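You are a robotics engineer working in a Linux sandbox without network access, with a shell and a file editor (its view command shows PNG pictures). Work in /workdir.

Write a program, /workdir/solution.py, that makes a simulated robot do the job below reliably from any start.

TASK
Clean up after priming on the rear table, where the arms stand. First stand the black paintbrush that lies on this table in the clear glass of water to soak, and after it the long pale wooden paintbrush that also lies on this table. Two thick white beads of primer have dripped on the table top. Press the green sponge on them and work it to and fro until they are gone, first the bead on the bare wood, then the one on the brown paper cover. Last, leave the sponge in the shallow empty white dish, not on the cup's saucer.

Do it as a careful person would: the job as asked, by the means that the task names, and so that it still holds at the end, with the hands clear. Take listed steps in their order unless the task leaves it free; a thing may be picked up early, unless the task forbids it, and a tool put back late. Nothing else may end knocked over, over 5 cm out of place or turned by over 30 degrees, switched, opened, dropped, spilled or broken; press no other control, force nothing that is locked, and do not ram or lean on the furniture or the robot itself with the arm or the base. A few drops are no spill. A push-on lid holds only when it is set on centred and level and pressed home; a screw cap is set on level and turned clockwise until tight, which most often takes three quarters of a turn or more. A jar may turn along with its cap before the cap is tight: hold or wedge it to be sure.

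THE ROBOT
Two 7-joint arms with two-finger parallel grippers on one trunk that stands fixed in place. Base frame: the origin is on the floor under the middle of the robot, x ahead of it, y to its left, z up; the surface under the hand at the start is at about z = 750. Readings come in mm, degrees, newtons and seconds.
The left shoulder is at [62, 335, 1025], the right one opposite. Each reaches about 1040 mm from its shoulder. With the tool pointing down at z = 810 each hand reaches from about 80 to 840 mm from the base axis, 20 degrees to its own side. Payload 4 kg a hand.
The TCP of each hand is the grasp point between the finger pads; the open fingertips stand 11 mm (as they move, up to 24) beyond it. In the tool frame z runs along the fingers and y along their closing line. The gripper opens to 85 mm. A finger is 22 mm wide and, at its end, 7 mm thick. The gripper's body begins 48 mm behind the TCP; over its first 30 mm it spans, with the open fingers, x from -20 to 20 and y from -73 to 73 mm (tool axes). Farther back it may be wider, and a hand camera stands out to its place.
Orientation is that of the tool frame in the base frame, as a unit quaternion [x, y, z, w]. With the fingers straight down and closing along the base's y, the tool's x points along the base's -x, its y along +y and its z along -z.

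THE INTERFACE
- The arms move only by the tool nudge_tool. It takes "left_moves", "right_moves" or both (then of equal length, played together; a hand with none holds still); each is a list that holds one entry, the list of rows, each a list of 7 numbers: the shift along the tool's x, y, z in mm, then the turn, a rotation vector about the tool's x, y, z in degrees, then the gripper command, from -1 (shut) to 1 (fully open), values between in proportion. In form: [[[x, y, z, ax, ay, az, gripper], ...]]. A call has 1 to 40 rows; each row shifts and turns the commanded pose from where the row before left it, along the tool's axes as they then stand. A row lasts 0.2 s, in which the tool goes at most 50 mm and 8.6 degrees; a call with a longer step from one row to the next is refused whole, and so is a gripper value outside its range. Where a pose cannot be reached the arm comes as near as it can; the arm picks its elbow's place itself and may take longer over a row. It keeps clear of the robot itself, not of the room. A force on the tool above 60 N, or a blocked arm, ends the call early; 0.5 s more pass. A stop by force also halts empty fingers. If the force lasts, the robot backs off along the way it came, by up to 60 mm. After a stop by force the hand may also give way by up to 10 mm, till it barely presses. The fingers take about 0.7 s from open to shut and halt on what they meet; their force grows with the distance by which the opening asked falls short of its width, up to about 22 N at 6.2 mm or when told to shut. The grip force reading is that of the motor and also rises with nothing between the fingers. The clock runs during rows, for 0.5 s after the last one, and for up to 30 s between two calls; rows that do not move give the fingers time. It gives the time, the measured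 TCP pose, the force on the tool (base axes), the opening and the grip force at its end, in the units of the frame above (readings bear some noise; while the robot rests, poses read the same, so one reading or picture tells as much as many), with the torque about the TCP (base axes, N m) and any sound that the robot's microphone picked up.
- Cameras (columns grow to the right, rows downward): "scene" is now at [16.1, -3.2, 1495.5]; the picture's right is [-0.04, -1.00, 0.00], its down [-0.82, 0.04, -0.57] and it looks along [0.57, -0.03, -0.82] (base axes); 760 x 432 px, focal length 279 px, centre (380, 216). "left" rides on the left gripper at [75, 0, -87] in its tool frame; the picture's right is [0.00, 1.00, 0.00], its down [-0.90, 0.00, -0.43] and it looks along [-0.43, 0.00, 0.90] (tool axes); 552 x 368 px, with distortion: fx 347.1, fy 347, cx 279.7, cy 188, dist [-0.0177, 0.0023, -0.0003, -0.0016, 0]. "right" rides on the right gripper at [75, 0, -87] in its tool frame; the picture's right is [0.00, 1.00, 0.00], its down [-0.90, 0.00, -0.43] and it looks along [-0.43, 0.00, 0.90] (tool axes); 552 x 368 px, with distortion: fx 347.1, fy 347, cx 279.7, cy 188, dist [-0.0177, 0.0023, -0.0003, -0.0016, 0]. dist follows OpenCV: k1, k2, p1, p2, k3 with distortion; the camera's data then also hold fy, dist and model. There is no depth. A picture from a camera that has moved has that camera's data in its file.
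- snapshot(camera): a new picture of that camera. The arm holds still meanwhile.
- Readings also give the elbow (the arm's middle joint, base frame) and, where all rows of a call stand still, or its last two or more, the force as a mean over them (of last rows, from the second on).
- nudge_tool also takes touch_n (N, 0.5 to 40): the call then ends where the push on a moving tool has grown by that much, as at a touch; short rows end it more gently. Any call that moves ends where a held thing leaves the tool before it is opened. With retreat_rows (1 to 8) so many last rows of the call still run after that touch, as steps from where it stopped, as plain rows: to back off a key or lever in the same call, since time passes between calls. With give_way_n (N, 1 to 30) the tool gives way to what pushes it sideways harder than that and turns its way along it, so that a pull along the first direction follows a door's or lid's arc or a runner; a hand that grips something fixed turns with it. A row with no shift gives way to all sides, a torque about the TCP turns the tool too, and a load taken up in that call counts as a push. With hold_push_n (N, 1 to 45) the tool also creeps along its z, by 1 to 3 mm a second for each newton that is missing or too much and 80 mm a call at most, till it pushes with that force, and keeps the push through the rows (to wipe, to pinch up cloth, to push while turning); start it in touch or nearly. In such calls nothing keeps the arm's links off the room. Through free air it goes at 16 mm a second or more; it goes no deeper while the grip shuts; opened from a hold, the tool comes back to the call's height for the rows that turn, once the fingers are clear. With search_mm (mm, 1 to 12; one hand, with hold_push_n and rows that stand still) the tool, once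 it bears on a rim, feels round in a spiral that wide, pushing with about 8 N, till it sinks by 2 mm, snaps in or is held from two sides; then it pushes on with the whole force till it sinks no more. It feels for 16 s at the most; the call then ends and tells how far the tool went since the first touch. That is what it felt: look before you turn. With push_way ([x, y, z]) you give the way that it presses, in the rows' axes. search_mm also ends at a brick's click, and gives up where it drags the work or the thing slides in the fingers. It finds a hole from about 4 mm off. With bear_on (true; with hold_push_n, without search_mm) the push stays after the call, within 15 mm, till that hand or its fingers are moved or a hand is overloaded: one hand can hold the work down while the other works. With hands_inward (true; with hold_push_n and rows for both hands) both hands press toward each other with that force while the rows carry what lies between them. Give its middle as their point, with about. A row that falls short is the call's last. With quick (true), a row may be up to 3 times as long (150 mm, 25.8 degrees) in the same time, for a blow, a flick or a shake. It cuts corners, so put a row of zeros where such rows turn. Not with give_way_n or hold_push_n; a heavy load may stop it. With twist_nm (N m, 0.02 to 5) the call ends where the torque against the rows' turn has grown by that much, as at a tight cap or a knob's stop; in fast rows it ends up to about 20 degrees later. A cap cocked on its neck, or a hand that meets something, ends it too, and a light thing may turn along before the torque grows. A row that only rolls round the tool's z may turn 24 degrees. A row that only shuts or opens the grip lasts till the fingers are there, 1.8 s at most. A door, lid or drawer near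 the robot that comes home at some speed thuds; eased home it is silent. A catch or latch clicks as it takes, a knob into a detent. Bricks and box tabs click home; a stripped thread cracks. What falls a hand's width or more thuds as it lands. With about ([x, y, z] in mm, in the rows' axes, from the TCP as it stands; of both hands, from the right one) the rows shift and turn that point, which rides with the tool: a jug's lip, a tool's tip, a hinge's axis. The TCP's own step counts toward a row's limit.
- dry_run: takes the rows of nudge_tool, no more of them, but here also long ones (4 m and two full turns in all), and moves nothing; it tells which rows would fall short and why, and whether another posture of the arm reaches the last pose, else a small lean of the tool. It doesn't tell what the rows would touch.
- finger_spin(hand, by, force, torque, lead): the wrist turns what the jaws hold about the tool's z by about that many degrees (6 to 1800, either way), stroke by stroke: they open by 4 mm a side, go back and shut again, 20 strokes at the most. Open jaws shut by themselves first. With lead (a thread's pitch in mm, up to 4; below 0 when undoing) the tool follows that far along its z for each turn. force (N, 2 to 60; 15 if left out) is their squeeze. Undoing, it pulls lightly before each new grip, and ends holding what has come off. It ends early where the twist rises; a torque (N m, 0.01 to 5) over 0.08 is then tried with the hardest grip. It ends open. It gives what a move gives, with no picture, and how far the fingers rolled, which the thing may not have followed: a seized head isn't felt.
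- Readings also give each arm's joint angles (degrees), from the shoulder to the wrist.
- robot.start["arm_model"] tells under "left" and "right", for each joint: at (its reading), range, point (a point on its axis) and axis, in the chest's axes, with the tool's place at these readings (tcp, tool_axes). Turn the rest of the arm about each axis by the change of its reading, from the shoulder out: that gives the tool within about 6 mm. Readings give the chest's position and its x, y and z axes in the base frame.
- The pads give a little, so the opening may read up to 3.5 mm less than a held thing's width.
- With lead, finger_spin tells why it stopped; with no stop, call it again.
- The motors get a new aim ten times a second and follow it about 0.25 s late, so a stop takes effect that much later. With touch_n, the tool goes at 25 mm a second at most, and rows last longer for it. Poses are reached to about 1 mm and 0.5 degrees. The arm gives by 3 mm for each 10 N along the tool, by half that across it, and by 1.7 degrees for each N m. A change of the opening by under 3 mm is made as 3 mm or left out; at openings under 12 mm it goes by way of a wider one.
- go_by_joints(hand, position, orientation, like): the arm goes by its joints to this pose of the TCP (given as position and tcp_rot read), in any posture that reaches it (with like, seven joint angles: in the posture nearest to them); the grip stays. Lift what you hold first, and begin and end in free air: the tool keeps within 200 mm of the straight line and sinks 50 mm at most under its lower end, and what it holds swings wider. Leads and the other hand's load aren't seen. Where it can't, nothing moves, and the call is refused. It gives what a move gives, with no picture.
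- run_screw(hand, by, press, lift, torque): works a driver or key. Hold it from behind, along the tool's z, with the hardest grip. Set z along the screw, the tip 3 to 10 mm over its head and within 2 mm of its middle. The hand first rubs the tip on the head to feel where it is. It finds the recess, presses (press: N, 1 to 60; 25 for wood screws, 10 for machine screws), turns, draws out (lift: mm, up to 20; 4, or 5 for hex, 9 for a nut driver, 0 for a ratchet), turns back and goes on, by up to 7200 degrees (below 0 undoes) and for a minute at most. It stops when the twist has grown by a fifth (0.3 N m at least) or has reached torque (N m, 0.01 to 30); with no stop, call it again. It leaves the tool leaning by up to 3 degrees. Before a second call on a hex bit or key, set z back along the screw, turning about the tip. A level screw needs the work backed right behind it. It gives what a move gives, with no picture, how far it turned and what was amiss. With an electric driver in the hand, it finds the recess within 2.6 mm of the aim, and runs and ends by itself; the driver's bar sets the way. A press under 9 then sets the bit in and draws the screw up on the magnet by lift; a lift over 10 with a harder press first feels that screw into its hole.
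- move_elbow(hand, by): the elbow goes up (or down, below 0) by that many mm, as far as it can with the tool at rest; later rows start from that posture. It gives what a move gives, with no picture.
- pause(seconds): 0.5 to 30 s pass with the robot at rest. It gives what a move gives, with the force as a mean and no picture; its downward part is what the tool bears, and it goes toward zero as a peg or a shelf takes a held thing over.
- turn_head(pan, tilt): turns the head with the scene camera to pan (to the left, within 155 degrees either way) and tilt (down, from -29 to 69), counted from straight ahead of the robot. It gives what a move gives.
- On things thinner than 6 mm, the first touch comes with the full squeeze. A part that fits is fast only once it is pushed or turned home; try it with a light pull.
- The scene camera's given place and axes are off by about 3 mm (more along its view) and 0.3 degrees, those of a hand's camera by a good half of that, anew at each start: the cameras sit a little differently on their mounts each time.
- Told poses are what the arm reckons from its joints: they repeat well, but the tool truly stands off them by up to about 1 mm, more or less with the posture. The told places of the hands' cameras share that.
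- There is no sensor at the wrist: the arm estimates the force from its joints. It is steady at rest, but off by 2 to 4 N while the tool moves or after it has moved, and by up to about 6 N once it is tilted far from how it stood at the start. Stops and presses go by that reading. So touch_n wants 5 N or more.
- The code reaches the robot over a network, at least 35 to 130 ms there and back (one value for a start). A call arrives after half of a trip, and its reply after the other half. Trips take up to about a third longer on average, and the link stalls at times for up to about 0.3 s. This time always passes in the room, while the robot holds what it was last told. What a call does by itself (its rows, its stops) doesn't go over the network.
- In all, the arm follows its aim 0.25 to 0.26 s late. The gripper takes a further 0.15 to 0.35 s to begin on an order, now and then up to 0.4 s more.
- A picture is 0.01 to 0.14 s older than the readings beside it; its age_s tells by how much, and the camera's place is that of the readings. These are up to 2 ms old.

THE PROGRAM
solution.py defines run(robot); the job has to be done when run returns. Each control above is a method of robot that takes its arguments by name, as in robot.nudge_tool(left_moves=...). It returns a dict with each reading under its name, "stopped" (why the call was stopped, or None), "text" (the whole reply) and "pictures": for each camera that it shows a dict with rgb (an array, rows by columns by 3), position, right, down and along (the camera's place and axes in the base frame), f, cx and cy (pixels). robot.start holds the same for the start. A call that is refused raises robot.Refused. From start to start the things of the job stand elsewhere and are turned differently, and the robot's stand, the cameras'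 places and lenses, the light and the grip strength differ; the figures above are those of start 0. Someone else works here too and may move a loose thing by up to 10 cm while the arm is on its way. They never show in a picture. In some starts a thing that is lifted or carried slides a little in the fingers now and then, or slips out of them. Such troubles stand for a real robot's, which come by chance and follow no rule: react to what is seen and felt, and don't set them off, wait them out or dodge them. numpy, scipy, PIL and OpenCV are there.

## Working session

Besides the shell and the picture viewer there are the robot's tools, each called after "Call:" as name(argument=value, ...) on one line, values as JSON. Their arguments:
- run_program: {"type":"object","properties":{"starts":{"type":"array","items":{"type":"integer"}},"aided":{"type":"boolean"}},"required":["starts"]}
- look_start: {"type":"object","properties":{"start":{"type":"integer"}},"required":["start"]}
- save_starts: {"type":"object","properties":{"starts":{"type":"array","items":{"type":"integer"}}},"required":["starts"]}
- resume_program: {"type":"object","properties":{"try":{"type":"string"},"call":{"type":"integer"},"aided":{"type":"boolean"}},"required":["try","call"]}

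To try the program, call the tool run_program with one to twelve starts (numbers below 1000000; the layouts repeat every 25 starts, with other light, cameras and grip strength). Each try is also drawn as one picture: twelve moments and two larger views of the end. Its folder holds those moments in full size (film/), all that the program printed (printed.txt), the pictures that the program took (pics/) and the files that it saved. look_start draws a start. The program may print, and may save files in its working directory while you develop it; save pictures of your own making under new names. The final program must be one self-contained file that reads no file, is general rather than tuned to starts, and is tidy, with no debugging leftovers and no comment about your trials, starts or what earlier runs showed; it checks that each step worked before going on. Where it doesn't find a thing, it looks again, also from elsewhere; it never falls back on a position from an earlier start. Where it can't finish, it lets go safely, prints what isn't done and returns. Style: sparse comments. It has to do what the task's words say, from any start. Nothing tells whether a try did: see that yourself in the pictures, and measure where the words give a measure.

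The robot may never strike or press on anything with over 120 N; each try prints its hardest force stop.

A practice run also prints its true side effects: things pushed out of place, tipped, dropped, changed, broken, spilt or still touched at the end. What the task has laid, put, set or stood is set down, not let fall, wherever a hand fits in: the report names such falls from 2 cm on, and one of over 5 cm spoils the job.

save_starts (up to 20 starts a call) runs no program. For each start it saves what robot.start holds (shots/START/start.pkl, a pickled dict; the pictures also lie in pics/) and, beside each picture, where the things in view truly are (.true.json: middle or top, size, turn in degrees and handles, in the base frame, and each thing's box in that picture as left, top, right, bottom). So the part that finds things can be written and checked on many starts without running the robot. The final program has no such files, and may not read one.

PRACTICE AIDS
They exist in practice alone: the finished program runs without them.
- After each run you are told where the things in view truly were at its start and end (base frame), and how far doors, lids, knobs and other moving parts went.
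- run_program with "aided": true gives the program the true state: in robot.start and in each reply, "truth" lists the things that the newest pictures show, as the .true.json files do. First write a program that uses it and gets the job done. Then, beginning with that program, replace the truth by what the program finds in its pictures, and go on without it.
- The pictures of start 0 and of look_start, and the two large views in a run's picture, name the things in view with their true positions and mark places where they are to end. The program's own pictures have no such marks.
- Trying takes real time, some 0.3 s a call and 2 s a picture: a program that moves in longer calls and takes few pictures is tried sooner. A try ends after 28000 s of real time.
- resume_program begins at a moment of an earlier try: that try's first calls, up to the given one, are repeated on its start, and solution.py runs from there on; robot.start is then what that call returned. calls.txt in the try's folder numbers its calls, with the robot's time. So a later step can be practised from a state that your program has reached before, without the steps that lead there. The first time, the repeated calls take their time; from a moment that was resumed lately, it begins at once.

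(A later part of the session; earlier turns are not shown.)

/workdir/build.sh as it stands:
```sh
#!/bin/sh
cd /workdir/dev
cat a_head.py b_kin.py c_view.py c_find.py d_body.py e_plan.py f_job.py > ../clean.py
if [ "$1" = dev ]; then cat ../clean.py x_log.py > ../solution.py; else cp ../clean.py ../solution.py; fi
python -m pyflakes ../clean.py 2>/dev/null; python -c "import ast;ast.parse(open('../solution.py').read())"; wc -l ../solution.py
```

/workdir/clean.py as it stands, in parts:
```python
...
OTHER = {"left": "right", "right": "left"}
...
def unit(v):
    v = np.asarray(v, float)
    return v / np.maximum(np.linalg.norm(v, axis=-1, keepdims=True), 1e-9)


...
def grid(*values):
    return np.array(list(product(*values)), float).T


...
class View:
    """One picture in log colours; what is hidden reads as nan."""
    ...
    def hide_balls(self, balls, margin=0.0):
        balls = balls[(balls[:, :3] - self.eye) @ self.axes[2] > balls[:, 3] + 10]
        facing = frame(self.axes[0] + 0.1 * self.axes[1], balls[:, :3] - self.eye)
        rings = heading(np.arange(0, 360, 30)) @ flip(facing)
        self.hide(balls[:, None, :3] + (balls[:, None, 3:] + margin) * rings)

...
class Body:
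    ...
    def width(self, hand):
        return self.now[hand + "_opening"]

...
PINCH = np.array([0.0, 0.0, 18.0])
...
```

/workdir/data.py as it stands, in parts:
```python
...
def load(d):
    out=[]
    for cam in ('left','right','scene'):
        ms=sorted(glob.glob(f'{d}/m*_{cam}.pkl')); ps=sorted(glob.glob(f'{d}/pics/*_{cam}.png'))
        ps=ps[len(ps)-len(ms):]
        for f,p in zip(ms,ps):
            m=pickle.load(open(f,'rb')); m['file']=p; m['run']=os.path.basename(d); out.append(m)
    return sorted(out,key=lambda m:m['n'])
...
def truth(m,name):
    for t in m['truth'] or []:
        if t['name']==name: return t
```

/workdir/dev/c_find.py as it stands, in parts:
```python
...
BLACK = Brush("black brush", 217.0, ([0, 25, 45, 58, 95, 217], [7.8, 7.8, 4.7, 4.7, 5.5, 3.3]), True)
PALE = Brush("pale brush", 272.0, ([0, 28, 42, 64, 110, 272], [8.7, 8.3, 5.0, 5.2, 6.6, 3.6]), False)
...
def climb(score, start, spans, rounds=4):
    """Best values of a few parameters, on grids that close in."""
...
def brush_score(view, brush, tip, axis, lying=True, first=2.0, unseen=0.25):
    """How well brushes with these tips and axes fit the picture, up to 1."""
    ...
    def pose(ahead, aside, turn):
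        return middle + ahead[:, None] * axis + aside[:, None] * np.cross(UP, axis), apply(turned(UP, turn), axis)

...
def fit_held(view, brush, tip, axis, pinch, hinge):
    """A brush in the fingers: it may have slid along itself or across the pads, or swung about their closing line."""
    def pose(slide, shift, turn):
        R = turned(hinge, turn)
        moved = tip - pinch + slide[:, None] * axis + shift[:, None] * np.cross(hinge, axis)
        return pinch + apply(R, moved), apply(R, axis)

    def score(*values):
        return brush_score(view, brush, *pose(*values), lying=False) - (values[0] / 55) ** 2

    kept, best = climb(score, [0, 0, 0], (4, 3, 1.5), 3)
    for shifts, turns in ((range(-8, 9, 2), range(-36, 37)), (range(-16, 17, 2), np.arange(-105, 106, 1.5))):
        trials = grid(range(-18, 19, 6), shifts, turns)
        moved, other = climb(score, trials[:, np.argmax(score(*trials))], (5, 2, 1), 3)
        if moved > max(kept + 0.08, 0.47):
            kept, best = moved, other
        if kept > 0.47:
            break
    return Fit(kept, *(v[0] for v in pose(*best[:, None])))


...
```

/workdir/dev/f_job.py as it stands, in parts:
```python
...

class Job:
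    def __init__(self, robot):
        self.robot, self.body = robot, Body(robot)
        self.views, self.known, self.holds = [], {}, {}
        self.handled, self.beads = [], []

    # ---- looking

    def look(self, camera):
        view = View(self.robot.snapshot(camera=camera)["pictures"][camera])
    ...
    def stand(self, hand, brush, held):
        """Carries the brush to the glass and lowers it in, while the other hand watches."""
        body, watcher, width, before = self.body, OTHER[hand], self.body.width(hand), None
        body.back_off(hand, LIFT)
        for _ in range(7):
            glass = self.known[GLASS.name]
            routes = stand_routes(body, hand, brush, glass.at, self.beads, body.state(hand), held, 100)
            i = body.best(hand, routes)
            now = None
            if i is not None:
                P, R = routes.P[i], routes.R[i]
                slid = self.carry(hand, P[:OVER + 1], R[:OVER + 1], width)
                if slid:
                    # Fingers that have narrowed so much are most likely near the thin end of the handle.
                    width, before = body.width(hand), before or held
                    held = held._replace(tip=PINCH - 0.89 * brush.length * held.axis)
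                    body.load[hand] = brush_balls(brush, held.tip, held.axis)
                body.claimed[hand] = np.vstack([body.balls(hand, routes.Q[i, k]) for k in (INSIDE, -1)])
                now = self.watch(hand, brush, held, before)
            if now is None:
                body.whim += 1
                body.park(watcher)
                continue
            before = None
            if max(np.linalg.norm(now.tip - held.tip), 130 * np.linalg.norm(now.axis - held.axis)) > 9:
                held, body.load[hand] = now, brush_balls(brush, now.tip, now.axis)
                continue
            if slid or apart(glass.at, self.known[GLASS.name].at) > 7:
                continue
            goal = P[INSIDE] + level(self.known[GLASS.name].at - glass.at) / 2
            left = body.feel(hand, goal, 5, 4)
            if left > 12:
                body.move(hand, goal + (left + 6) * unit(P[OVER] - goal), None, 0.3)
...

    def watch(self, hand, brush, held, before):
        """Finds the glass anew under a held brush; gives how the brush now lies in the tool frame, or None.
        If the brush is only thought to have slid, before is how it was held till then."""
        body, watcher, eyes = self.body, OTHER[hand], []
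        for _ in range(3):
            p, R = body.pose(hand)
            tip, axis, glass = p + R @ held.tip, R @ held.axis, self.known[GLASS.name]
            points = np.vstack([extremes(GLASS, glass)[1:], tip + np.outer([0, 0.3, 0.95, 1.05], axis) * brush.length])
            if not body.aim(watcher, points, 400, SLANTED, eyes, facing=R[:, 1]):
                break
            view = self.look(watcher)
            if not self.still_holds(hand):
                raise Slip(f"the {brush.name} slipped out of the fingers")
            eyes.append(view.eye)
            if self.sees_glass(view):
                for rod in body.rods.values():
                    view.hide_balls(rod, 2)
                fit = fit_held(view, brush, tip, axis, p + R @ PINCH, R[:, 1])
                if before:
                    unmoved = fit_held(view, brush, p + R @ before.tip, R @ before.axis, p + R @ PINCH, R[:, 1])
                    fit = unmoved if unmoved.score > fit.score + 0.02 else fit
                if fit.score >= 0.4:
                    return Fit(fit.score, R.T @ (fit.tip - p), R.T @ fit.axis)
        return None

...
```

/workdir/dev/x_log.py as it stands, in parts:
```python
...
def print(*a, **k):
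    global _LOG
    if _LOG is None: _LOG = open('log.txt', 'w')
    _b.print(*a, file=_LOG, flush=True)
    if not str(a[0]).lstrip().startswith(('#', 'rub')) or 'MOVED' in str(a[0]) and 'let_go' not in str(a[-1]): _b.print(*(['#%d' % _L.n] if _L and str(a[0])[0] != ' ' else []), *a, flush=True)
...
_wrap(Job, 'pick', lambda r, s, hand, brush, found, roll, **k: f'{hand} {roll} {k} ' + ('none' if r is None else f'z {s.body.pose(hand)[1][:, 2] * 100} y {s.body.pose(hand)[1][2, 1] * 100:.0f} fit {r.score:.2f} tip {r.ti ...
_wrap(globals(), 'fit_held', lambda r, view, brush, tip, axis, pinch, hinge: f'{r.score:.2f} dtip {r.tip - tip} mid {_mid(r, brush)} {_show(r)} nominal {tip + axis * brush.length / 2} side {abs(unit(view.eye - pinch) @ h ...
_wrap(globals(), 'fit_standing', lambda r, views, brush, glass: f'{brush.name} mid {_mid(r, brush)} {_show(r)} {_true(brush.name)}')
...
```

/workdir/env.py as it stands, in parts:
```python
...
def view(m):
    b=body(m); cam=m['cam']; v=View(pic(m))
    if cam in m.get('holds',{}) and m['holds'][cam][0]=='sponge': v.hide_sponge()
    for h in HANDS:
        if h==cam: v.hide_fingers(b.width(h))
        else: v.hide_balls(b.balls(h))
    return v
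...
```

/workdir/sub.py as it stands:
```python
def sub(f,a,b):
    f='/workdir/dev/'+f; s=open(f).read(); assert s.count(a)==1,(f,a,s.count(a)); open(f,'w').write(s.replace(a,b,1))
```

Call:
run_program(starts=[0,1,3,5,7,9], aided=true)

```text
start 0: the program ran to its end; ended at 217 s after 113 calls; force stops 0; side effects: none; picture: runs/025_start0/film.png
truly, at the start (base frame, mm): flat paintbrush middle [673.0, 10.0, 755.0], turned 95.0 degrees; brush water glass middle [541.0, 286.0, 796.0], turned -149.0 degrees; bristle paintbrush middle [598.0, -395.0, 756.0], turned 9.0 degrees; sponge middle [496.0, -214.0, 766.0]; drip dish middle [302.0, -251.0, 758.0], turned -109.0 degrees; glass pebble middle [319.0, -61.0, 753.0], turned 90.0 degrees; plastic wrapping film middle [458.0, 80.0, 754.0], its own corners [[620.0, 26.0, 758.0], [542.0, 230.0, 754.0], [304.0, 124.0, 762.0], [375.0, -29.0, 782.0]], 90% lying open
truly, at the end (base frame, mm): flat paintbrush middle [508.0, 300.0, 850.0], turned -28.0 degrees; brush water glass middle [541.0, 286.0, 796.0], turned -149.0 degrees; bristle paintbrush middle [591.0, 277.0, 875.0], turned 162.0 degrees; sponge middle [496.0, -214.0, 766.0]; drip dish middle [302.0, -251.0, 758.0], turned -109.0 degrees
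truly, parts that move: easel prop leg turns from 0 (shut) to 43 (open) degrees: 42.7 at the start, 42.7 to 42.7 on the way, 42.7 at the end; glasses case lid turns from 0 (shut) to 95 (open) degrees: -0 at the start, -0 to -0 on the way, -0 at the end
#14 Done: find the two beads
 real Fit(score=np.float64(0.6756635367475812), tip=array([153.4,  -0.8, 157.9]), axis=array([-0.8,  0. , -0.6])) 8.2
#62 Done: stand the black brush in the glass
 real Fit(score=np.float64(0.6638196387241796), tip=array([226. ,  -0.4,  80.9]), axis=array([-1. ,  0. , -0.3])) 10.6
#105 Done: stand the pale brush in the glass
#105 Done: wipe the bead off the wood
#105 Done: wipe the bead off the paper
#105 Done: leave the sponge in the dish
#113 Done: check the brushes and clear the hands
#113 time 217.0 calls 113

start 1: the program ran to its end; ended at 370 s after 202 calls; force stops 0; side effects: none; picture: runs/025_start1/film.png
truly, at the start (base frame, mm): flat paintbrush middle [763.0, 272.0, 755.0], turned 39.0 degrees; brush water glass middle [579.0, 230.0, 796.0], turned 173.0 degrees; bristle paintbrush middle [651.0, -361.0, 756.0], turned -179.0 degrees; sponge middle [598.0, -169.0, 766.0]; drip dish middle [367.0, -401.0, 758.0], turned 162.0 degrees; glass pebble middle [326.0, -115.0, 753.0], turned -110.0 degrees
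truly, at the end (base frame, mm): flat paintbrush middle [596.0, 199.0, 851.0], turned 109.0 degrees; brush water glass middle [579.0, 230.0, 796.0], turned 173.0 degrees; bristle paintbrush middle [553.0, 274.0, 874.0], turned -65.0 degrees; sponge middle [598.0, -169.0, 766.0]; drip dish middle [367.0, -401.0, 758.0], turned 162.0 degrees
truly, parts that move: glasses case lid turns from 0 (shut) to 95 (open) degrees: -0 at the start, -0 to -0 on the way, -0 at the end
#14 Done: find the two beads
 real Fit(score=np.float64(0.6919966381457117), tip=array([192.6,  -0.5,  73.8]), axis=array([-1. ,  0. , -0.3])) 8.4
#69 Done: stand the black brush in the glass
  #84 MOVED bristle paintbrush [651.0, -363.0, 756.0] -> [613.0, -355.0, 761.0] -179.0 179.0 bring_nearer:pale soak:pale
  #85 MOVED bristle paintbrush [613.0, -355.0, 761.0] -> [614.0, -338.0, 756.0] 179.0 179.0 lay_down bring_nearer:pale
#86 Trouble: what was held slipped out of the fingers
 real Fit(score=np.float64(0.7316816668970273), tip=array([-202.5,   -0.2,  141.2]), axis=array([ 0.9,  0. , -0.5])) 10.4
  #139 MOVED bristle paintbrush [486.0, -225.0, 756.0] -> [497.0, -228.0, 756.0] 149.0 148.0 stand:pale soak:pale
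#139 Trouble: what was held slipped out of the fingers
#194 Done: stand the pale brush in the glass
#194 Done: wipe the bead off the wood
#194 Done: wipe the bead off the paper
#194 Done: leave the sponge in the dish
#202 Done: check the brushes and clear the hands
#202 time 370.0 calls 202

start 3: the program ran to its end; ended at 214 s after 114 calls; force stops 0; side effects: none; picture: runs/025_start3/film.png
truly, at the start (base frame, mm): flat paintbrush middle [680.0, 11.0, 755.0], turned 100.0 degrees; brush water glass middle [437.0, 316.0, 796.0], turned 124.0 degrees; bristle paintbrush middle [581.0, -402.0, 756.0], turned 19.0 degrees; sponge middle [231.0, -236.0, 766.0]; drip dish middle [436.0, -609.0, 758.0], turned 154.0 degrees; plastic wrapping film middle [458.0, 30.0, 754.0], its own corners [[620.0, -24.0, 758.0], [542.0, 180.0, 754.0], [304.0, 74.0, 762.0], [375.0, -79.0, 782.0]], 90% lying open; pencil sketch middle [770.0, 140.0, 750.0], its own corners [[889.0, 106.0, 750.0], [747.0, 261.0, 750.0], [651.0, 173.0, 750.0], [793.0, 18.0, 750.0]], 100% lying open; coffee cup middle [598.0, -583.0, 783.0], turned -55.0 degrees; kitchen roll middle [819.0, -361.0, 862.0], turned 90.0 degrees
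truly, at the end (base frame, mm): flat paintbrush middle [403.0, 325.0, 849.0], turned -16.0 degrees; brush water glass middle [437.0, 316.0, 796.0], turned 124.0 degrees; bristle paintbrush middle [482.0, 295.0, 877.0], turned 143.0 degrees; sponge middle [231.0, -236.0, 766.0]; drip dish middle [436.0, -609.0, 758.0], turned 154.0 degrees
truly, parts that move: easel prop leg turns from 0 (shut) to 43 (open) degrees: 42.7 at the start, 42.7 to 42.7 on the way, 42.7 at the end; glasses case lid turns from 0 (shut) to 95 (open) degrees: -0 at the start, -0 to -0 on the way, -0 at the end
#14 Done: find the two beads
 real Fit(score=np.float64(0.660486577777192), tip=array([153.2,  -0.7, 155.4]), axis=array([-0.8,  0. , -0.6])) 8.4
#62 Done: stand the black brush in the glass
 real Fit(score=np.float64(0.7009315244930306), tip=array([203. ,   0.5, 142.3]), axis=array([-0.9, -0. , -0.5])) 9.9
#106 Done: stand the pale brush in the glass
#106 Done: wipe the bead off the wood
#106 Done: wipe the bead off the paper
#106 Done: leave the sponge in the dish
#114 Done: check the brushes and clear the hands
#114 time 214.5 calls 114

start 5: the program ran to its end; ended at 922 s after 555 calls; force stops 0; side effects: rinse glass tipped; spilled 169 ml or g; rinse glass was pushed out of place; something was spilt; picture: runs/025_start5/film.png
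truly, at the start (base frame, mm): flat paintbrush middle [741.0, 406.0, 755.0], turned 17.0 degrees; brush water glass middle [440.0, 417.0, 796.0], turned 98.0 degrees; bristle paintbrush middle [640.0, -308.0, 756.0], turned 3.0 degrees; sponge middle [521.0, -203.0, 766.0]; drip dish middle [403.0, -382.0, 758.0], turned -13.0 degrees; plastic wrapping film middle [508.0, 180.0, 754.0], its own corners [[670.0, 126.0, 758.0], [592.0, 329.0, 754.0], [354.0, 224.0, 762.0], [425.0, 71.0, 782.0]], 90% lying open
truly, at the end (base frame, mm): flat paintbrush middle [562.0, 204.0, 755.0], turned 95.0 degrees; brush water glass middle [487.0, 356.0, 787.0], turned 20.0 degrees; bristle paintbrush middle [640.0, -308.0, 756.0], turned 3.0 degrees; sponge middle [521.0, -203.0, 766.0]; drip dish middle [403.0, -382.0, 758.0], turned -13.0 degrees
truly, parts that move: glasses case lid turns from 0 (shut) to 95 (open) degrees: -0 at the start, -0 to -0 on the way, -0 at the end; small easel prop leg turns from 0 (shut) to 39 (open) degrees: 38.9 at the start, 38.9 to 38.9 on the way, 38.9 at the end
#14 Done: find the two beads
 real Fit(score=np.float64(0.7229829203958312), tip=array([152.9,   0.8, 156.4]), axis=array([-0.8, -0. , -0.6])) 8.5
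#90 Trouble: the black brush found no way into the glass
  #96 MOVED brush water glass [440.0, 417.0, 796.0] -> [487.0, 356.0, 787.0] 98.0 20.0 lay_down recover
#96 Trouble while letting go: what was held slipped out of the fingers
#176 Trouble: the glass was not found
#273 Trouble: the glass was not found
#365 Trouble: the glass was not found
#457 Trouble: the glass was not found
#552 Trouble: the glass was not found
#555 Not done: stand the black brush in the glass; stand the pale brush in the glass; wipe the bead off the wood; wipe the bead off the paper; leave the sponge in the dish; check the brushes and clear the hands
#555 time 921.8 calls 555

start 7: the program ran to its end; ended at 223 s after 115 calls; force stops 0; side effects: none; picture: runs/025_start7/film.png
truly, at the start (base frame, mm): flat paintbrush middle [711.0, 377.0, 755.0], turned -46.0 degrees; brush water glass middle [381.0, 388.0, 796.0], turned -159.0 degrees; bristle paintbrush middle [570.0, -237.0, 756.0], turned 170.0 degrees; sponge middle [440.0, -118.0, 766.0]; drip dish middle [300.0, -435.0, 758.0], turned 176.0 degrees; plastic wrapping film middle [508.0, 130.0, 754.0], its own corners [[670.0, 76.0, 758.0], [592.0, 280.0, 754.0], [354.0, 174.0, 762.0], [425.0, 21.0, 782.0]], 90% lying open
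truly, at the end (base frame, mm): flat paintbrush middle [363.0, 419.0, 849.0], turned -65.0 degrees; brush water glass middle [381.0, 388.0, 796.0], turned -159.0 degrees; bristle paintbrush middle [373.0, 439.0, 878.0], turned -71.0 degrees; sponge middle [440.0, -118.0, 766.0]; drip dish middle [300.0, -435.0, 758.0], turned 176.0 degrees
truly, parts that move: glasses case lid turns from 0 (shut) to 95 (open) degrees: -0 at the start, -0 to -0 on the way, -0 at the end
#14 Done: find the two beads
 real Fit(score=np.float64(0.6266330882079072), tip=array([153.2,  -1. , 156.1]), axis=array([-0.8,  0. , -0.6])) 8.3
#64 Done: stand the black brush in the glass
 real Fit(score=np.float64(0.6523591853499002), tip=array([226.3,  -2.5,  82.4]), axis=array([-1. ,  0. , -0.3])) 9.2
#107 Done: stand the pale brush in the glass
#107 Done: wipe the bead off the wood
#107 Done: wipe the bead off the paper
#107 Done: leave the sponge in the dish
#115 Done: check the brushes and clear the hands
#115 time 222.5 calls 115

start 9: the program ran to its end; ended at 248 s after 114 calls; force stops 0; side effects: none; picture: runs/025_start9/film.png
truly, at the start (base frame, mm): flat paintbrush middle [631.0, -157.0, 755.0], turned 5.0 degrees; brush water glass middle [675.0, 264.0, 796.0], turned -136.0 degrees; bristle paintbrush middle [608.0, -431.0, 756.0], turned 12.0 degrees; sponge middle [372.0, -309.0, 766.0]; drip dish middle [476.0, -593.0, 758.0], turned 73.0 degrees; plastic wrapping film middle [558.0, -20.0, 754.0], its own corners [[720.0, -74.0, 758.0], [642.0, 129.0, 754.0], [404.0, 24.0, 762.0], [475.0, -129.0, 782.0]], 90% lying open
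truly, at the end (base frame, mm): flat paintbrush middle [647.0, 285.0, 850.0], turned -30.0 degrees; brush water glass middle [675.0, 264.0, 796.0], turned -136.0 degrees; bristle paintbrush middle [722.0, 246.0, 874.0], turned 166.0 degrees; sponge middle [372.0, -309.0, 766.0]; drip dish middle [476.0, -593.0, 758.0], turned 73.0 degrees
truly, parts that move: glasses case lid turns from 0 (shut) to 95 (open) degrees: -0 at the start, -0 to -0 on the way, -0 at the end
#14 Done: find the two beads
 real Fit(score=np.float64(0.6989341173321009), tip=array([-174.7,    1.1,  125. ]), axis=array([ 0.9, -0. , -0.5])) 8.3
#61 Done: stand the black brush in the glass
 real Fit(score=np.float64(0.7594367473472639), tip=array([-203.1,    0.5,  139.8]), axis=array([ 0.9, -0. , -0.5])) 10.4
#106 Done: stand the pale brush in the glass
#106 Done: wipe the bead off the wood
#106 Done: wipe the bead off the paper
#106 Done: leave the sponge in the dish
#114 Done: check the brushes and clear the hands
#114 time 248.1 calls 114
```

```bash
cd /workdir; sed -n 1,60p runs/025_start5/log.txt | cut -c1-330; sed -n 25,100p runs/025_start5/calls.txt | cut -c1-200
```

```text
#6 t=17 survey False roll [ 875.5 -207.9  975. ]
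#9 t=22 confirm bead of primer guess (0.93 [309.5 283.3 750. ] -74/0) -> (0.97 [310.9 279.6 750. ] -75/0) 
#14 t=31 confirm bead of primer guess (0.85 [684.  -76.3 750. ] -71/0) -> (0.96 [680.7 -80.7 750. ] -75/0) 
#14 t=31 yellowness [310.9 279.6 750. ] 0.466
#14 t=31 yellowness [680.7 -80.7 750. ] 0.554
Done: find the two beads
#19 t=40 confirm glass guess (0.58 [438.8 421.3 841. ] -180/0) -> (0.67 [441.1 416.9 841. ] -180/0) true [440.0, 417.0, 796.0] 98.0 [750.0, 842.0]
#22 t=44 confirm black brush guess (0.71 [739.2 410.4 755.5] 17/0) -> (0.81 [742.1 405.8 755.5] 17/0) true [741.0, 406.0, 755.0] 17.0 [748.0, 762.0]
#28 t=56 feel [pick] left 3.4 F [0.6, 1.3, -0.1] touch
#34 t=69 fit_lying pinch6 (0.57 [742.1 402.8 755.5] 17/0) along -1 dist 603
#34 t=69 fit_lying pinch105 (0.56 [744.1 403.7 755.5] 17/0) along -3 dist 603
#34 t=69 pick left 10 {'for_glass': True} z [ 62.1  19.  -76.1] y 0 fit 0.72 tip [152.9   0.8 156.4] w 8.5 true [740.0, 405.0, 755.0] 17.0 [748.0, 762.0]
 real Fit(score=np.float64(0.7229829203958312), tip=array([152.9,   0.8, 156.4]), axis=array([-0.8, -0. , -0.6])) 8.5
#40 t=82 fit_held 0.13 dtip [-2.3  7.8 -6.7] mid [ 583.4  385.  1017.3] (0.13 [ 678.1  332.6 1025.4] -29/-4) nominal [ 587.   379.  1021.6] side 0.05 w [8.5] true [602.0, 425.0, 970.0] -2.0 [919.0, 1021.0]
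#40 t=82 fit_held 0.15 dtip [-0.5 -7.1  7.3] mid [ 545.8  400.3 1019.6] (0.15 [ 637.5  343.8 1033. ] -32/-7) nominal [ 544.6  405.2 1015.3] side 0.05 w [8.5] true [602.0, 425.0, 970.0] -2.0 [919.0, 1021.0]
#43 t=85 fit_held 0.01 dtip [-4.6 -6.2  8.3] mid [ 584.   374.9 1027.2] (0.01 [ 675.9  318.8 1040.7] -31/-7) nominal [ 587.1  379.2 1021.5] side 0.19 w [8.5] true [602.0, 425.0, 970.0] -2.0 [919.0, 1021.0]
#43 t=85 fit_held 0.48 dtip [  6.   77.4 -79.9] mid [549.1 420.6 997.7] (0.48 [644.2 428.5 946. ] 5/28) nominal [ 544.8  405.3 1015.1] side 0.19 w [8.5] true [602.0, 425.0, 970.0] -2.0 [919.0, 1021.0]
#49 t=98 fit_held 0.54 dtip [ 2.3 -4.   6.8] mid [403.8 479.8 964.1] (0.54 [438.3 420.4 880.1] -60/51) nominal [407.1 474.1 965.3] side 0.66 w [8.5] true [427.0, 443.0, 918.0] -58.0 [835.0, 1002.0]
#54 t=103 fit_held 0.61 dtip [  4.4 -16.7   5.3] mid [421.9 473.6 961.3] (0.61 [440.5 405.2 879.2] -75/49) nominal [420.9 477.5 965.7] side 0.53 w [8.5] true [434.0, 438.0, 919.0] -73.0 [832.0, 1007.0]
#59 t=107 fit_held 0.64 dtip [ 0.4 -1.6 -2.1] mid [420.6 476.9 964.3] (0.64 [434.7 422.1 871.7] -76/59) nominal [420.1 479.  966.1] side 0.54 w [8.5] true [430.0, 449.0, 919.0] -73.0 [823.0, 1015.0]
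#60 t=111 feel [stand] left 53.5 F [-0.9, 1.8, 1.0] touch
#62 t=114 feel [stand] left 54.3 F [0.4, 0.8, 0.4] touch
#68 t=120 fit_held 0.64 dtip [-1.2  1.6 -5.7] mid [437.2 480.4 960.1] (0.64 [436.3 425.3 866.7] -91/59) nominal [437.9 480.5 964.8] side 0.55 w [8.5] true [439.0, 454.0, 915.0] -90.0 [816.0, 1014.0]
#69 t=125 feel [stand] left 56.0 F [-1.0, 0.7, 0.8] touch
#71 t=127 feel [stand] left 56.0 F [-1.8, 0.8, 1.5] touch
#77 t=134 fit_held 0.60 dtip [-1.4  1.1 -5.5] mid [419.5 479.4 961.5] (0.60 [432.8 426.4 867.8] -76/60) nominal [419.6 480.5 965.6] side 0.64 w [8.5] true [428.0, 455.0, 916.0] -74.0 [816.0, 1015.0]
#78 t=138 feel [stand] left 55.6 F [-1.0, 0.0, 0.4] touch
#80 t=141 feel [stand] left 54.8 F [-2.1, 0.3, 1.7] touch
#86 t=148 fit_held 0.63 dtip [-0.6 -0.5 -1.9] mid [470.7 472.8 964.5] (0.63 [441.6 424.  872.1] -121/58) nominal [471.2 474.2 966. ] side 0.52 w [8.5] true [458.0, 450.0, 916.0] -121.0 [817.0, 1016.0]
#87 t=152 feel [stand] left 56.8 F [-2.2, 0.0, 1.2] touch
#89 t=155 feel [stand] left 56.9 F [-1.2, 0.6, 1.1] touch
Trouble: the black brush found no way into the glass
  #96 MOVED brush water glass [440.0, 417.0, 796.0] -> [487.0, 356.0, 787.0] 98.0 20.0 lay_down recover
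  #96 stopped [lay_down recover]: stopped in row 15 (left hand): the held thing left the tool; the commanded pose is now the measured one
Trouble while letting go: what was held slipped out of the fingers
#103 t=184 survey False roll [ 875.4 -207.9  975. ]
#105 t=187 survey False roll [ 875.4 -207.8  975. ]
#135 t=225 survey True roll [ 875.4 -207.8  975. ]
#138 t=236 confirm glass guess (0.22 [ 578.4 -418.1  841. ] -180/0) -> None true [487.0, 356.0, 787.0] 20.0 [729.0, 844.0]
#170 t=277 survey True roll [ 875.4 -207.9  975. ]
#173 t=287 confirm glass guess (0.28 [499.7 339.6 841. ] -180/0) -> None true [487.0, 356.0, 787.0] 20.0 [729.0, 844.0]
#176 t=291 confirm glass guess (0.26 [139.5 290.7 841. ] -180/0) -> None true [487.0, 356.0, 787.0] 20.0 [729.0, 844.0]
Trouble: the glass was not found
#181 t=297 survey False roll [ 875.5 -207.9  975. ]
#183 t=300 survey False roll [ 875.4 -207.8  975. ]
#213 t=340 survey True roll [ 875.4 -207.9  975. ]
#216 t=350 confirm glass guess (0.23 [ 577.9 -419.7  841. ] -180/0) -> None true [487.0, 356.0, 787.0] 20.0 [729.0, 844.0]
#221 t=358 confirm glass guess (0.20 [199.6 167.3 841. ] -180/0) -> None true [487.0, 356.0, 787.0] 20.0 [729.0, 844.0]
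#229 t=372 confirm glass guess (0.19 [ 814.7 -249.4  841. ] -180/0) -> None true [487.0, 356.0, 787.0] 20.0 [729.0, 844.0]
#261 t=415 survey True roll [ 875.5 -207.8  975. ]
#264 t=427 confirm glass guess (0.27 [502.8 255.7 841. ] -180/0) -> None true [487.0, 356.0, 787.0] 20.0 [729.0, 844.0]
  #267 go_by_joints
#270 t=437 confirm glass guess (0.26 [ 413.1 -255.6  841. ] -180/0) -> None true [487.0, 356.0, 787.0] 20.0 [729.0, 844.0]
#273 t=440 confirm glass guess (0.26 [ 610.4 -282.6  841. ] -180/0) -> None true [487.0, 356.0, 787.0] 20.0 [729.0, 844.0]
Trouble: the glass was not found
#278 t=446 survey False roll [ 875.3 -207.8  975. ]
#280 t=449 survey False roll [ 875.4 -207.9  975. ]
#310 t=489 survey True roll [ 875.4 -207.8  975. ]
#313 t=502 confirm glass guess (0.38 [487.  336.5 841. ] -180/0) -> None true [487.0, 356.0, 787.0] 20.0 [729.0, 844.0]
#316 t=505 confirm glass guess (0.29 [513.4 249.9 841. ] -180/0) -> None true [487.0, 356.0, 787.0] 20.0 [729.0, 844.0]
25 49.2 s snapshot
26 51.0 s nudge_tool
27 52.6 s nudge_tool
28 55.7 s nudge_tool
29 57.5 s nudge_tool
30 57.7 s dry_run
31 63.2 s nudge_tool
32 63.4 s snapshot
33 63.5 s dry_run
34 69.1 s nudge_tool
35 71.3 s nudge_tool
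36 71.8 s dry_run
37 75.3 s nudge_tool
38 75.7 s dry_run
39 81.6 s nudge_tool
40 81.7 s snapshot
41 83.2 s dry_run
42 85.0 s nudge_tool
43 85.1 s snapshot
44 86.8 s dry_run
45 88.2 s nudge_tool
46 91.0 s nudge_tool
47 91.5 s dry_run
48 98.4 s nudge_tool
49 98.5 s snapshot
50 99.3 s dry_run
51 101.1 s nudge_tool
52 101.6 s dry_run
53 102.8 s nudge_tool
54 102.9 s snapshot
55 103.7 s dry_run
56 105.1 s nudge_tool
57 105.6 s dry_run
58 106.8 s nudge_tool
59 106.9 s snapshot
60 111.2 s nudge_tool
61 112.4 s nudge_tool
62 114.0 s nudge_tool
63 115.8 s nudge_tool
64 116.2 s dry_run
65 117.7 s nudge_tool
66 118.1 s dry_run
67 120.5 s nudge_tool
68 120.6 s snapshot
69 124.7 s nudge_tool
70 125.9 s nudge_tool
71 127.4 s nudge_tool
72 129.2 s nudge_tool
73 129.8 s dry_run
74 131.4 s nudge_tool
75 131.8 s dry_run
76 133.6 s nudge_tool
77 133.7 s snapshot
78 137.9 s nudge_tool
79 139.1 s nudge_tool
80 140.7 s nudge_tool
81 142.5 s nudge_tool
82 143.1 s dry_run
83 145.6 s nudge_tool
84 146.1 s dry_run
85 147.9 s nudge_tool
86 148.0 s snapshot
87 152.3 s nudge_tool
88 153.5 s nudge_tool
89 155.1 s nudge_tool
90 156.9 s nudge_tool
91 158.4 s pause
92 158.6 s dry_run
93 164.3 s nudge_tool
94 165.5 s nudge_tool
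95 165.9 s dry_run
96 169.3 s nudge_tool
97 170.9 s pause
98 172.7 s nudge_tool
99 174.7 s nudge_tool
100 174.8 s dry_run
```

View /workdir/runs/025_start5/film.png

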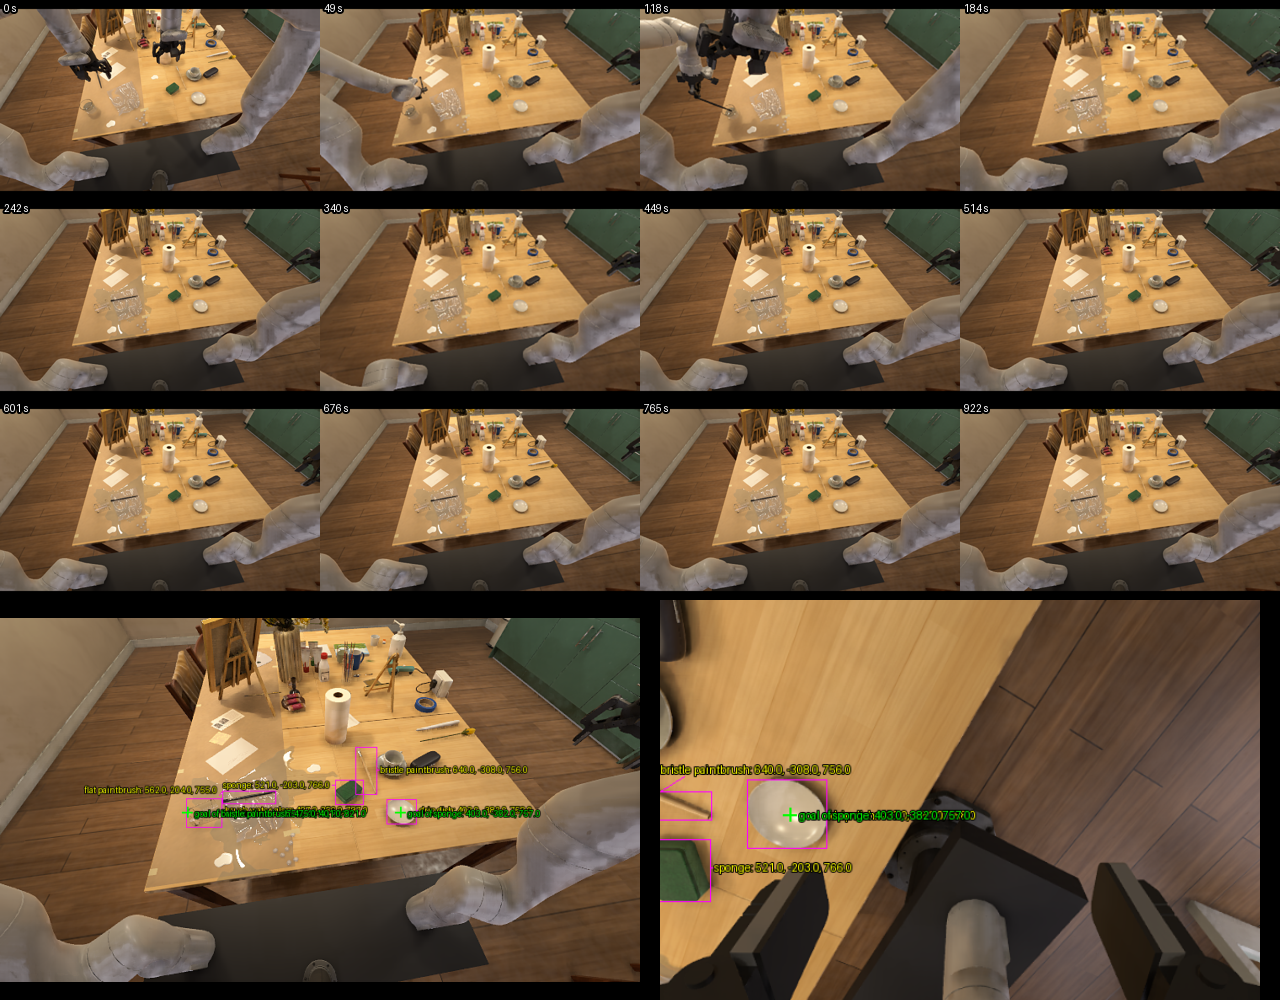

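```bash
cd /workdir; cat t_held4.py; cat env.py; sed -n 1,110p dev/c_find.py
```

```text
from env import *
import glob,pickle,warnings; warnings.simplefilter('ignore')
from multiprocessing import Pool
def build():
  out=[]
  for d in sorted(glob.glob('runs/00[89]*')+glob.glob('runs/01*')+glob.glob('runs/024*')):
    if not os.path.exists(d+'/log.txt'): continue
    for m in load(d):
        if m['tag'].startswith('watch') and m['cam']!='scene':
            hand=OTHER[m['cam']]
            if hand not in m['holds']: continue
            name=m['holds'][hand][0]; br=BLACK if name==BLACK.name else PALE
            tt=truth(m,'flat paintbrush' if br.dark else 'bristle paintbrush')
            if tt is None: continue
            v=view(m)
            for rod in m['rods'].values(): v.hide_balls(rod,2)
            p,R=body(m).pose(hand); L=m['load'][hand]
            c=np.array(tt['centre'],float)
            v.image=v.image.astype(np.float16)
            out.append(dict(v=v.__dict__,dark=br.dark,ax=unit(L[-1,:3]-L[0,:3]),c=c,p=p,R=R,name=f"{m['run']}#{m['n']}",at=np.linalg.norm(c-p-R@PINCH)+br.length/2,w=body(m).width(hand)))
  pickle.dump(out,open('heldset4.pkl','wb'))
if not os.path.exists('heldset4.pkl'): build()
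S=pickle.load(open('heldset4.pkl','rb'))
def mk(d):
    v=View.__new__(View); v.__dict__.update(d); v.image=d['image'].astype(np.float32); return v
def one(i):
    o=S[i]; v=mk(o['v']); br=BLACK if o['dark'] else PALE; r=[]
    far=o['at']>0.8*br.length
    for at in ((143 if br.dark else 158) if far else o['at'],0.89*br.length):
        pinch=o['p']+o['R']@PINCH; ax=o['R']@o['ax']
        x=fit_held(v,br,pinch-at*ax,ax,pinch,o['R'][:,1]); e=x.tip+x.axis*br.length/2-o['c']
        r.append((x.score,e@x.axis,np.linalg.norm(e-(e@x.axis)*x.axis)))
    return r
if __name__=='__main__':
    R=np.array(Pool(2).map(one,range(len(S))))
    far=np.array([o['at']>0.8*(217 if o['dark'] else 272) for o in S]); dark=np.array([o['dark'] for o in S])
    for dk in (True,False):
        k=~far&(dark==dk); d=R[k,1,0]-R[k,0,0]
        print('dark' if dk else 'pale','not slid',k.sum(),'far-near',np.percentile(d,[0,25,50,75]),np.sort(d)[-10:])
        print([(S[i]['name'],round(S[i]['at']),R[i,:,0].round(2).tolist()) for i in np.flatnonzero(k)[np.argsort(-d)[:6]]])
        for i in np.flatnonzero(far&(dark==dk)): print('   ',S[i]['name'],round(S[i]['at']),S[i]['w'],R[i,0],R[i,1],'%.2f'%(R[i,1,0]-R[i,0,0]))
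import sys,os; sys.path.insert(0,'/workdir')
from data import *; from mont import mont
exec(''.join(open('/workdir/dev/'+f).read() for f in ('a_head.py','b_kin.py','c_view.py','c_find.py','d_body.py','e_plan.py','f_job.py')))
np.set_printoptions(precision=2,suppress=True,linewidth=200)
class Rb: pass
def body(m):
    rb=Rb(); rb.start=m['state']; return Body(rb)
def view(m):
    b=body(m); cam=m['cam']; v=View(pic(m))
    if cam in m.get('holds',{}) and m['holds'][cam][0]=='sponge': v.hide_sponge()
    for h in HANDS:
        if h==cam: v.hide_fingers(b.width(h))
        else: v.hide_balls(b.balls(h))
    return v
def show(col): return np.ascontiguousarray(np.clip(np.nan_to_num(np.exp(col)-8),0,255).astype(np.uint8)[::-1,::-1,::-1])
def gray(a,lo,hi): return cv2.cvtColor(np.ascontiguousarray(np.clip((np.nan_to_num(a,nan=lo)-lo)/(hi-lo)*255,0,255).astype(np.uint8)[::-1,::-1]),cv2.COLOR_GRAY2BGR)
def true_brush(m,name):
    t=truth(m,name)
    if t is None: return None
    tl=np.radians(t['tilt']) if t['centre'][2]>762 else 0
    a=-heading(t['yaw']*1.0)*np.cos(tl)+UP*np.sin(tl)
    return np.array(t['centre'])-a*t['size'][0]/2,a

# ---------------------------------------------------------------- finding things

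# A brush's axis runs from its bristles to its handle; its outline is the half width along that axis.
Brush = namedtuple("Brush", "name length outline dark")
BLACK = Brush("black brush", 217.0, ([0, 25, 45, 58, 95, 217], [7.8, 7.8, 4.7, 4.7, 5.5, 3.3]), True)
PALE = Brush("pale brush", 272.0, ([0, 28, 42, 64, 110, 272], [8.7, 8.3, 5.0, 5.2, 6.6, 3.6]), False)
HEAD_LENGTH = 64
Find = namedtuple("Find", "score at axis")
Fit = namedtuple("Fit", "score tip axis")


def brightness(colours):
    return colours.mean(-1)


def whiteness(colours):
    return colours[..., 2] - (colours[..., 0] + colours[..., 1]) / 2


def unlike(difference):
    return np.abs(brightness(difference)) + np.abs(whiteness(difference))


def is_green(colours):
    return colours @ [-1.0, 1.15, -0.15] > 0.11


def surround(values, size):
    """Running median, with the unseen parts filled in."""
    middle = np.nanmedian(values) if np.isfinite(values).any() else 0.0
    coded = np.clip((np.nan_to_num(values, nan=middle) - middle) * 80 + 128, 0, 255).astype(np.uint8)
    return (cv2.medianBlur(coded, int(size) | 1) - 128.0) / 80 + middle


def peaks(values, spacing, count):
    values = np.nan_to_num(values, nan=-9).astype(np.float32)
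    top = np.argwhere((values >= cv2.dilate(values, np.ones((spacing, spacing)))) & (values > 0))
    return top[np.argsort(-values[tuple(top.T)])[:count]]


def in_reach(points):
    return (np.hypot(points[..., 0] - 60, np.abs(points[..., 1]) - 330) < 930) & (points[..., 0] > 140)


def climb(score, start, spans, rounds=4):
    """Best values of a few parameters, on grids that close in."""
    best, spans = np.array(start, float), np.array(spans, float)
    for _ in range(rounds):
        trials = best + grid(*[np.linspace(-span, span, 7) for span in spans]).T
        scores = score(*trials.T)
        best, spans = trials[np.argmax(scores)], spans / 2.2
    return scores.max(), best


def brush_score(view, brush, tip, axis, lying=True, first=2.0, unseen=0.25):
    """How well brushes with these tips and axes fit the picture, up to 1."""
    tip, axis = np.broadcast_arrays(np.atleast_2d(tip), np.atleast_2d(axis))
    along = np.concatenate([np.arange(first, brush.length - 12, 6), brush.length + np.array([-8, -3, 3, 8]), [-3, -8]])
    spine = tip[:, None] + along[:, None] * axis[:, None]
    across = unit(np.cross(axis[:, None], spine - view.eye))
    half = np.interp(along, *brush.outline)
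    blur = np.clip(1.1 * view.grain(spine), 1.4, 3.5)
    inner, outer = np.maximum(half - blur, 0), half + blur
    handle = along > HEAD_LENGTH
    if not lying:
        # The flat bristles may be seen edge on.
        inner = inner * handle
    elif not brush.dark:
        inner, outer = np.where(handle, 0.3 * half, 0.8 * inner), np.where(handle, half + 0.5 * blur, outer + 1)

    def sides(offset):
        return np.stack([view.sample(spine + sign * offset[..., None] * across) for sign in (1, -1)])

    on, off = sides(inner), sides(outer)
    weight = np.ones(len(along))
    if brush.dark:
        fit = np.tanh(brightness(off - on) / (0.8 if lying else 0.4))
    elif lying:
        too_white = np.clip((whiteness(on - sides(outer + 9)).max(0) - 0.14) / 0.12, 0, 1)
        fit = np.where(handle, np.tanh(brightness(on - off) / 0.12) - too_white, np.tanh(whiteness(on - off) / 0.22))
        weight[~handle] = 2.2
    else:
        # In the air the pale brush may be lighter or darker than what is behind it, but is of one colour.
        fit = np.tanh(np.maximum(unlike(on - off) - 1.4 * unlike(sides(outer + 1.5 * blur) - off), 0) / 0.1)
        fit = np.where(np.isnan(fit), 0.7 * fit[::-1], fit)
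        colour = np.ma.masked_invalid(np.fmax(*on))
        odd = (colour - np.ma.median(colour[:, handle], 1, keepdims=True)).filled(0)
        fit *= np.where(handle, np.exp(-(np.abs(brightness(odd)) / 0.6 + np.abs(whiteness(odd)) / 0.2) ** 2), 1)
    fit = np.nan_to_num(np.maximum(0.8 * fit.min(0) + 0.2 * fit.max(0), -0.2), nan=unseen)
    beyond = (along < 0) | (along > brush.length)
    weight[beyond] *= -1
    weight[-2:] *= first < 10
    return np.where(beyond, np.maximum(fit, 0), fit) @ weight / weight[~beyond].sum()


def fit_lying(view, brush, middle, axis, spans, unseen=0.25):
    """The best fit of a lying brush within spans (along, across, turn) of a guess."""
    def pose(ahead, aside, turn):
        return middle + ahead[:, None] * axis + aside[:, None] * np.cross(UP, axis), apply(turned(UP, turn), axis)

    def score(*values):
        at, way = pose(*values)
        return brush_score(view, brush, at - way * brush.length / 2, way, unseen=unseen)

    best, values = climb(score, [0, 0, 0], spans)
    return Find(best, *(v[0] for v in pose(*values[:, None])))


def fit_held(view, brush, tip, axis, pinch, hinge):
```

```bash
cd /workdir; cat > /tmp/e.py <<'E'
from sub import sub
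sub('c_find.py', '''def fit_held(view, brush, tip, axis, pinch, hinge):
    """A brush in the fingers: it may have slid along itself or across the pads, or swung about their closing line."""
''', '''def fit_held(view, brush, tip, axis, pinch, hinge, slides):
    """A brush in the fingers: it may have slid along itself by about one of slides, shifted across the pads, or
    swung about their closing line."""
''')
sub('c_find.py', '''        return brush_score(view, brush, *pose(*values), lying=False) - (values[0] / 55) ** 2

    kept, best = climb(score, [0, 0, 0], (4, 3, 1.5), 3)
''', '''        unlikely = (np.subtract.outer(values[0], slides) ** 2).min(1) / 55 ** 2
        return brush_score(view, brush, *pose(*values), lying=False) - unlikely

    kept, best = max((climb(score, [slide, 0, 0], (4, 3, 1.5), 3) for slide in slides), key=lambda result: result[0])
''')
sub('c_find.py', '''grid(range(-18, 19, 6), shifts, turns)''', '''grid(np.add.outer(slides, range(-18, 19, 6)).ravel(), shifts, turns)''')
sub('f_job.py', '''self.body.width(hand), None
''', '''self.body.width(hand), []
''')
sub('f_job.py', '''body, watcher, width, before =''', '''body, watcher, width, reaches =''')
sub('f_job.py', '''                    width, before = body.width(hand), before or held
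                    held = held._replace(tip=PINCH - 0.89 * brush.length * held.axis)
''', '''                    width, reaches = body.width(hand), reaches or [reach_of(held), 0.89 * brush.length]
                    held = held._replace(tip=PINCH - reaches[1] * held.axis)
''')
sub('f_job.py', '''self.watch(hand, brush, held, before)''', '''self.watch(hand, brush, held, reaches)''')
sub('f_job.py', '''            before = None
''', '')
sub('f_job.py', '''    def watch(self, hand, brush, held, before):
        """Finds the glass anew under a held brush; gives how the brush now lies in the tool frame, or None.
        If the brush is only thought to have slid, before is how it was held till then."""
        body, watcher, eyes = self.body, OTHER[hand], []
''', '''    def watch(self, hand, brush, held, reaches):
        """Finds the glass anew under a held brush; gives how the brush now lies in the tool frame, or None.
        Its tip may also be at one of these reaches from the pinch."""
        body, watcher, eyes = self.body, OTHER[hand], []
        slides = [0] + [reach_of(held) - reach for reach in reaches if abs(reach_of(held) - reach) > 25]
''')
sub('f_job.py', '''                fit = fit_held(view, brush, tip, axis, p + R @ PINCH, R[:, 1])
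                if before:
                    unmoved = fit_held(view, brush, p + R @ before.tip, R @ before.axis, p + R @ PINCH, R[:, 1])
                    fit = unmoved if unmoved.score > fit.score + 0.02 else fit
''', '''                fit = fit_held(view, brush, tip, axis, p + R @ PINCH, R[:, 1], slides)
''')
sub('f_job.py', '''class Job:
''', '''def reach_of(held):
    return (PINCH - held.tip) @ held.axis


class Job:
''')
E
python /tmp/e.py; sed -i 's/lambda r, view, brush, tip, axis, pinch, hinge: /lambda r, view, brush, tip, axis, pinch, hinge, slides: /' dev/x_log.py; ./build.sh dev
cat > t_held5.py <<'E'
from env import *
import glob,pickle,warnings,time; warnings.simplefilter('ignore')
from multiprocessing import Pool
def build():
  out=[]
  for d in sorted(glob.glob('runs/01[6-9]*')+glob.glob('runs/02[0-9]*')):
    if not os.path.exists(d+'/log.txt'): continue
    for m in load(d):
        if m['tag'].startswith('watch') and m['cam']!='scene':
            hand=OTHER[m['cam']]
            if hand not in m['holds']: continue
            name=m['holds'][hand][0]; br=BLACK if name==BLACK.name else PALE
            tt=truth(m,'flat paintbrush' if br.dark else 'bristle paintbrush')
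            if tt is None: continue
            v=view(m)
            for rod in m['rods'].values(): v.hide_balls(rod,2)
            p,R=body(m).pose(hand); L=m['load'][hand]
            c=np.array(tt['centre'],float)
            v.image=v.image.astype(np.float16)
            out.append(dict(v=v.__dict__,dark=br.dark,ax=unit(L[-1,:3]-L[0,:3]),c=c,p=p,R=R,name=f"{m['run']}#{m['n']}",at=np.linalg.norm(c-p-R@PINCH)+br.length/2,w=body(m).width(hand)))
  pickle.dump(out,open('heldset5.pkl','wb'))
if not os.path.exists('heldset5.pkl'): build()
S=[o for o in pickle.load(open('heldset5.pkl','rb')) if o['at']>0.8*(217 if o['dark'] else 272)]
def mk(d):
    v=View.__new__(View); v.__dict__.update(d); v.image=d['image'].astype(np.float32); return v
def one(i):
    o=S[i]; v=mk(o['v']); br=BLACK if o['dark'] else PALE
    pinch=o['p']+o['R']@PINCH; ax=o['R']@o['ax']; at=0.89*br.length; t=time.process_time()
    x=fit_held(v,br,pinch-at*ax,ax,pinch,o['R'][:,1],[0,at-(143 if br.dark else 158)]); e=x.tip+x.axis*br.length/2-o['c']
    return x.score,e@x.axis,np.linalg.norm(e-(e@x.axis)*x.axis),abs(unit(v.eye-pinch)@o['R'][:,1]),time.process_time()-t
if __name__=='__main__':
    R=np.array(Pool(2).map(one,range(len(S))))
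    for o,r in zip(S,R): print(o['name'],'dark' if o['dark'] else 'pale',round(o['at']),o['w'],r,'<<<' if r[0]>=0.4 and max(abs(r[1]),r[2])>22 else '')
E
python t_held5.py
```

```text
1611 ../solution.pymultiprocessing.pool.RemoteTraceback: 
"""
Traceback (most recent call last):
  File "/workdir/t_held5.py", line 29, in one
    x=fit_held(v,br,pinch-at*ax,ax,pinch,o['R'][:,1],[0,at-(143 if br.dark else 158)]); e=x.tip+x.axis*br.length/2-o['c']
  File "<string>", line 413, in fit_held
  File "<string>", line 408, in score
  File "<string>", line 363, in brush_score
  File "<string>", line 361, in sides
  File "<string>", line 281, in sample
cv2.error: OpenCV(4.12.0) /io/opencv/modules/imgproc/src/imgwarp.cpp:1713: error: (-215:Assertion failed) dst.cols < SHRT_MAX && dst.rows < SHRT_MAX && src.cols < SHRT_MAX && src.rows < SHRT_MAX in function 'remap'

"""

The above exception was the direct cause of the following exception:

Traceback (most recent call last):
  File "/workdir/t_held5.py", line 32, in <module>
    R=np.array(Pool(2).map(one,range(len(S))))
               ~~~~~~~~~~~^^^^^^^^^^^^^^^^^^^
cv2.error: OpenCV(4.12.0) /io/opencv/modules/imgproc/src/imgwarp.cpp:1713: error: (-215:Assertion failed) dst.cols < SHRT_MAX && dst.rows < SHRT_MAX && src.cols < SHRT_MAX && src.rows < SHRT_MAX in function 'remap'
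```

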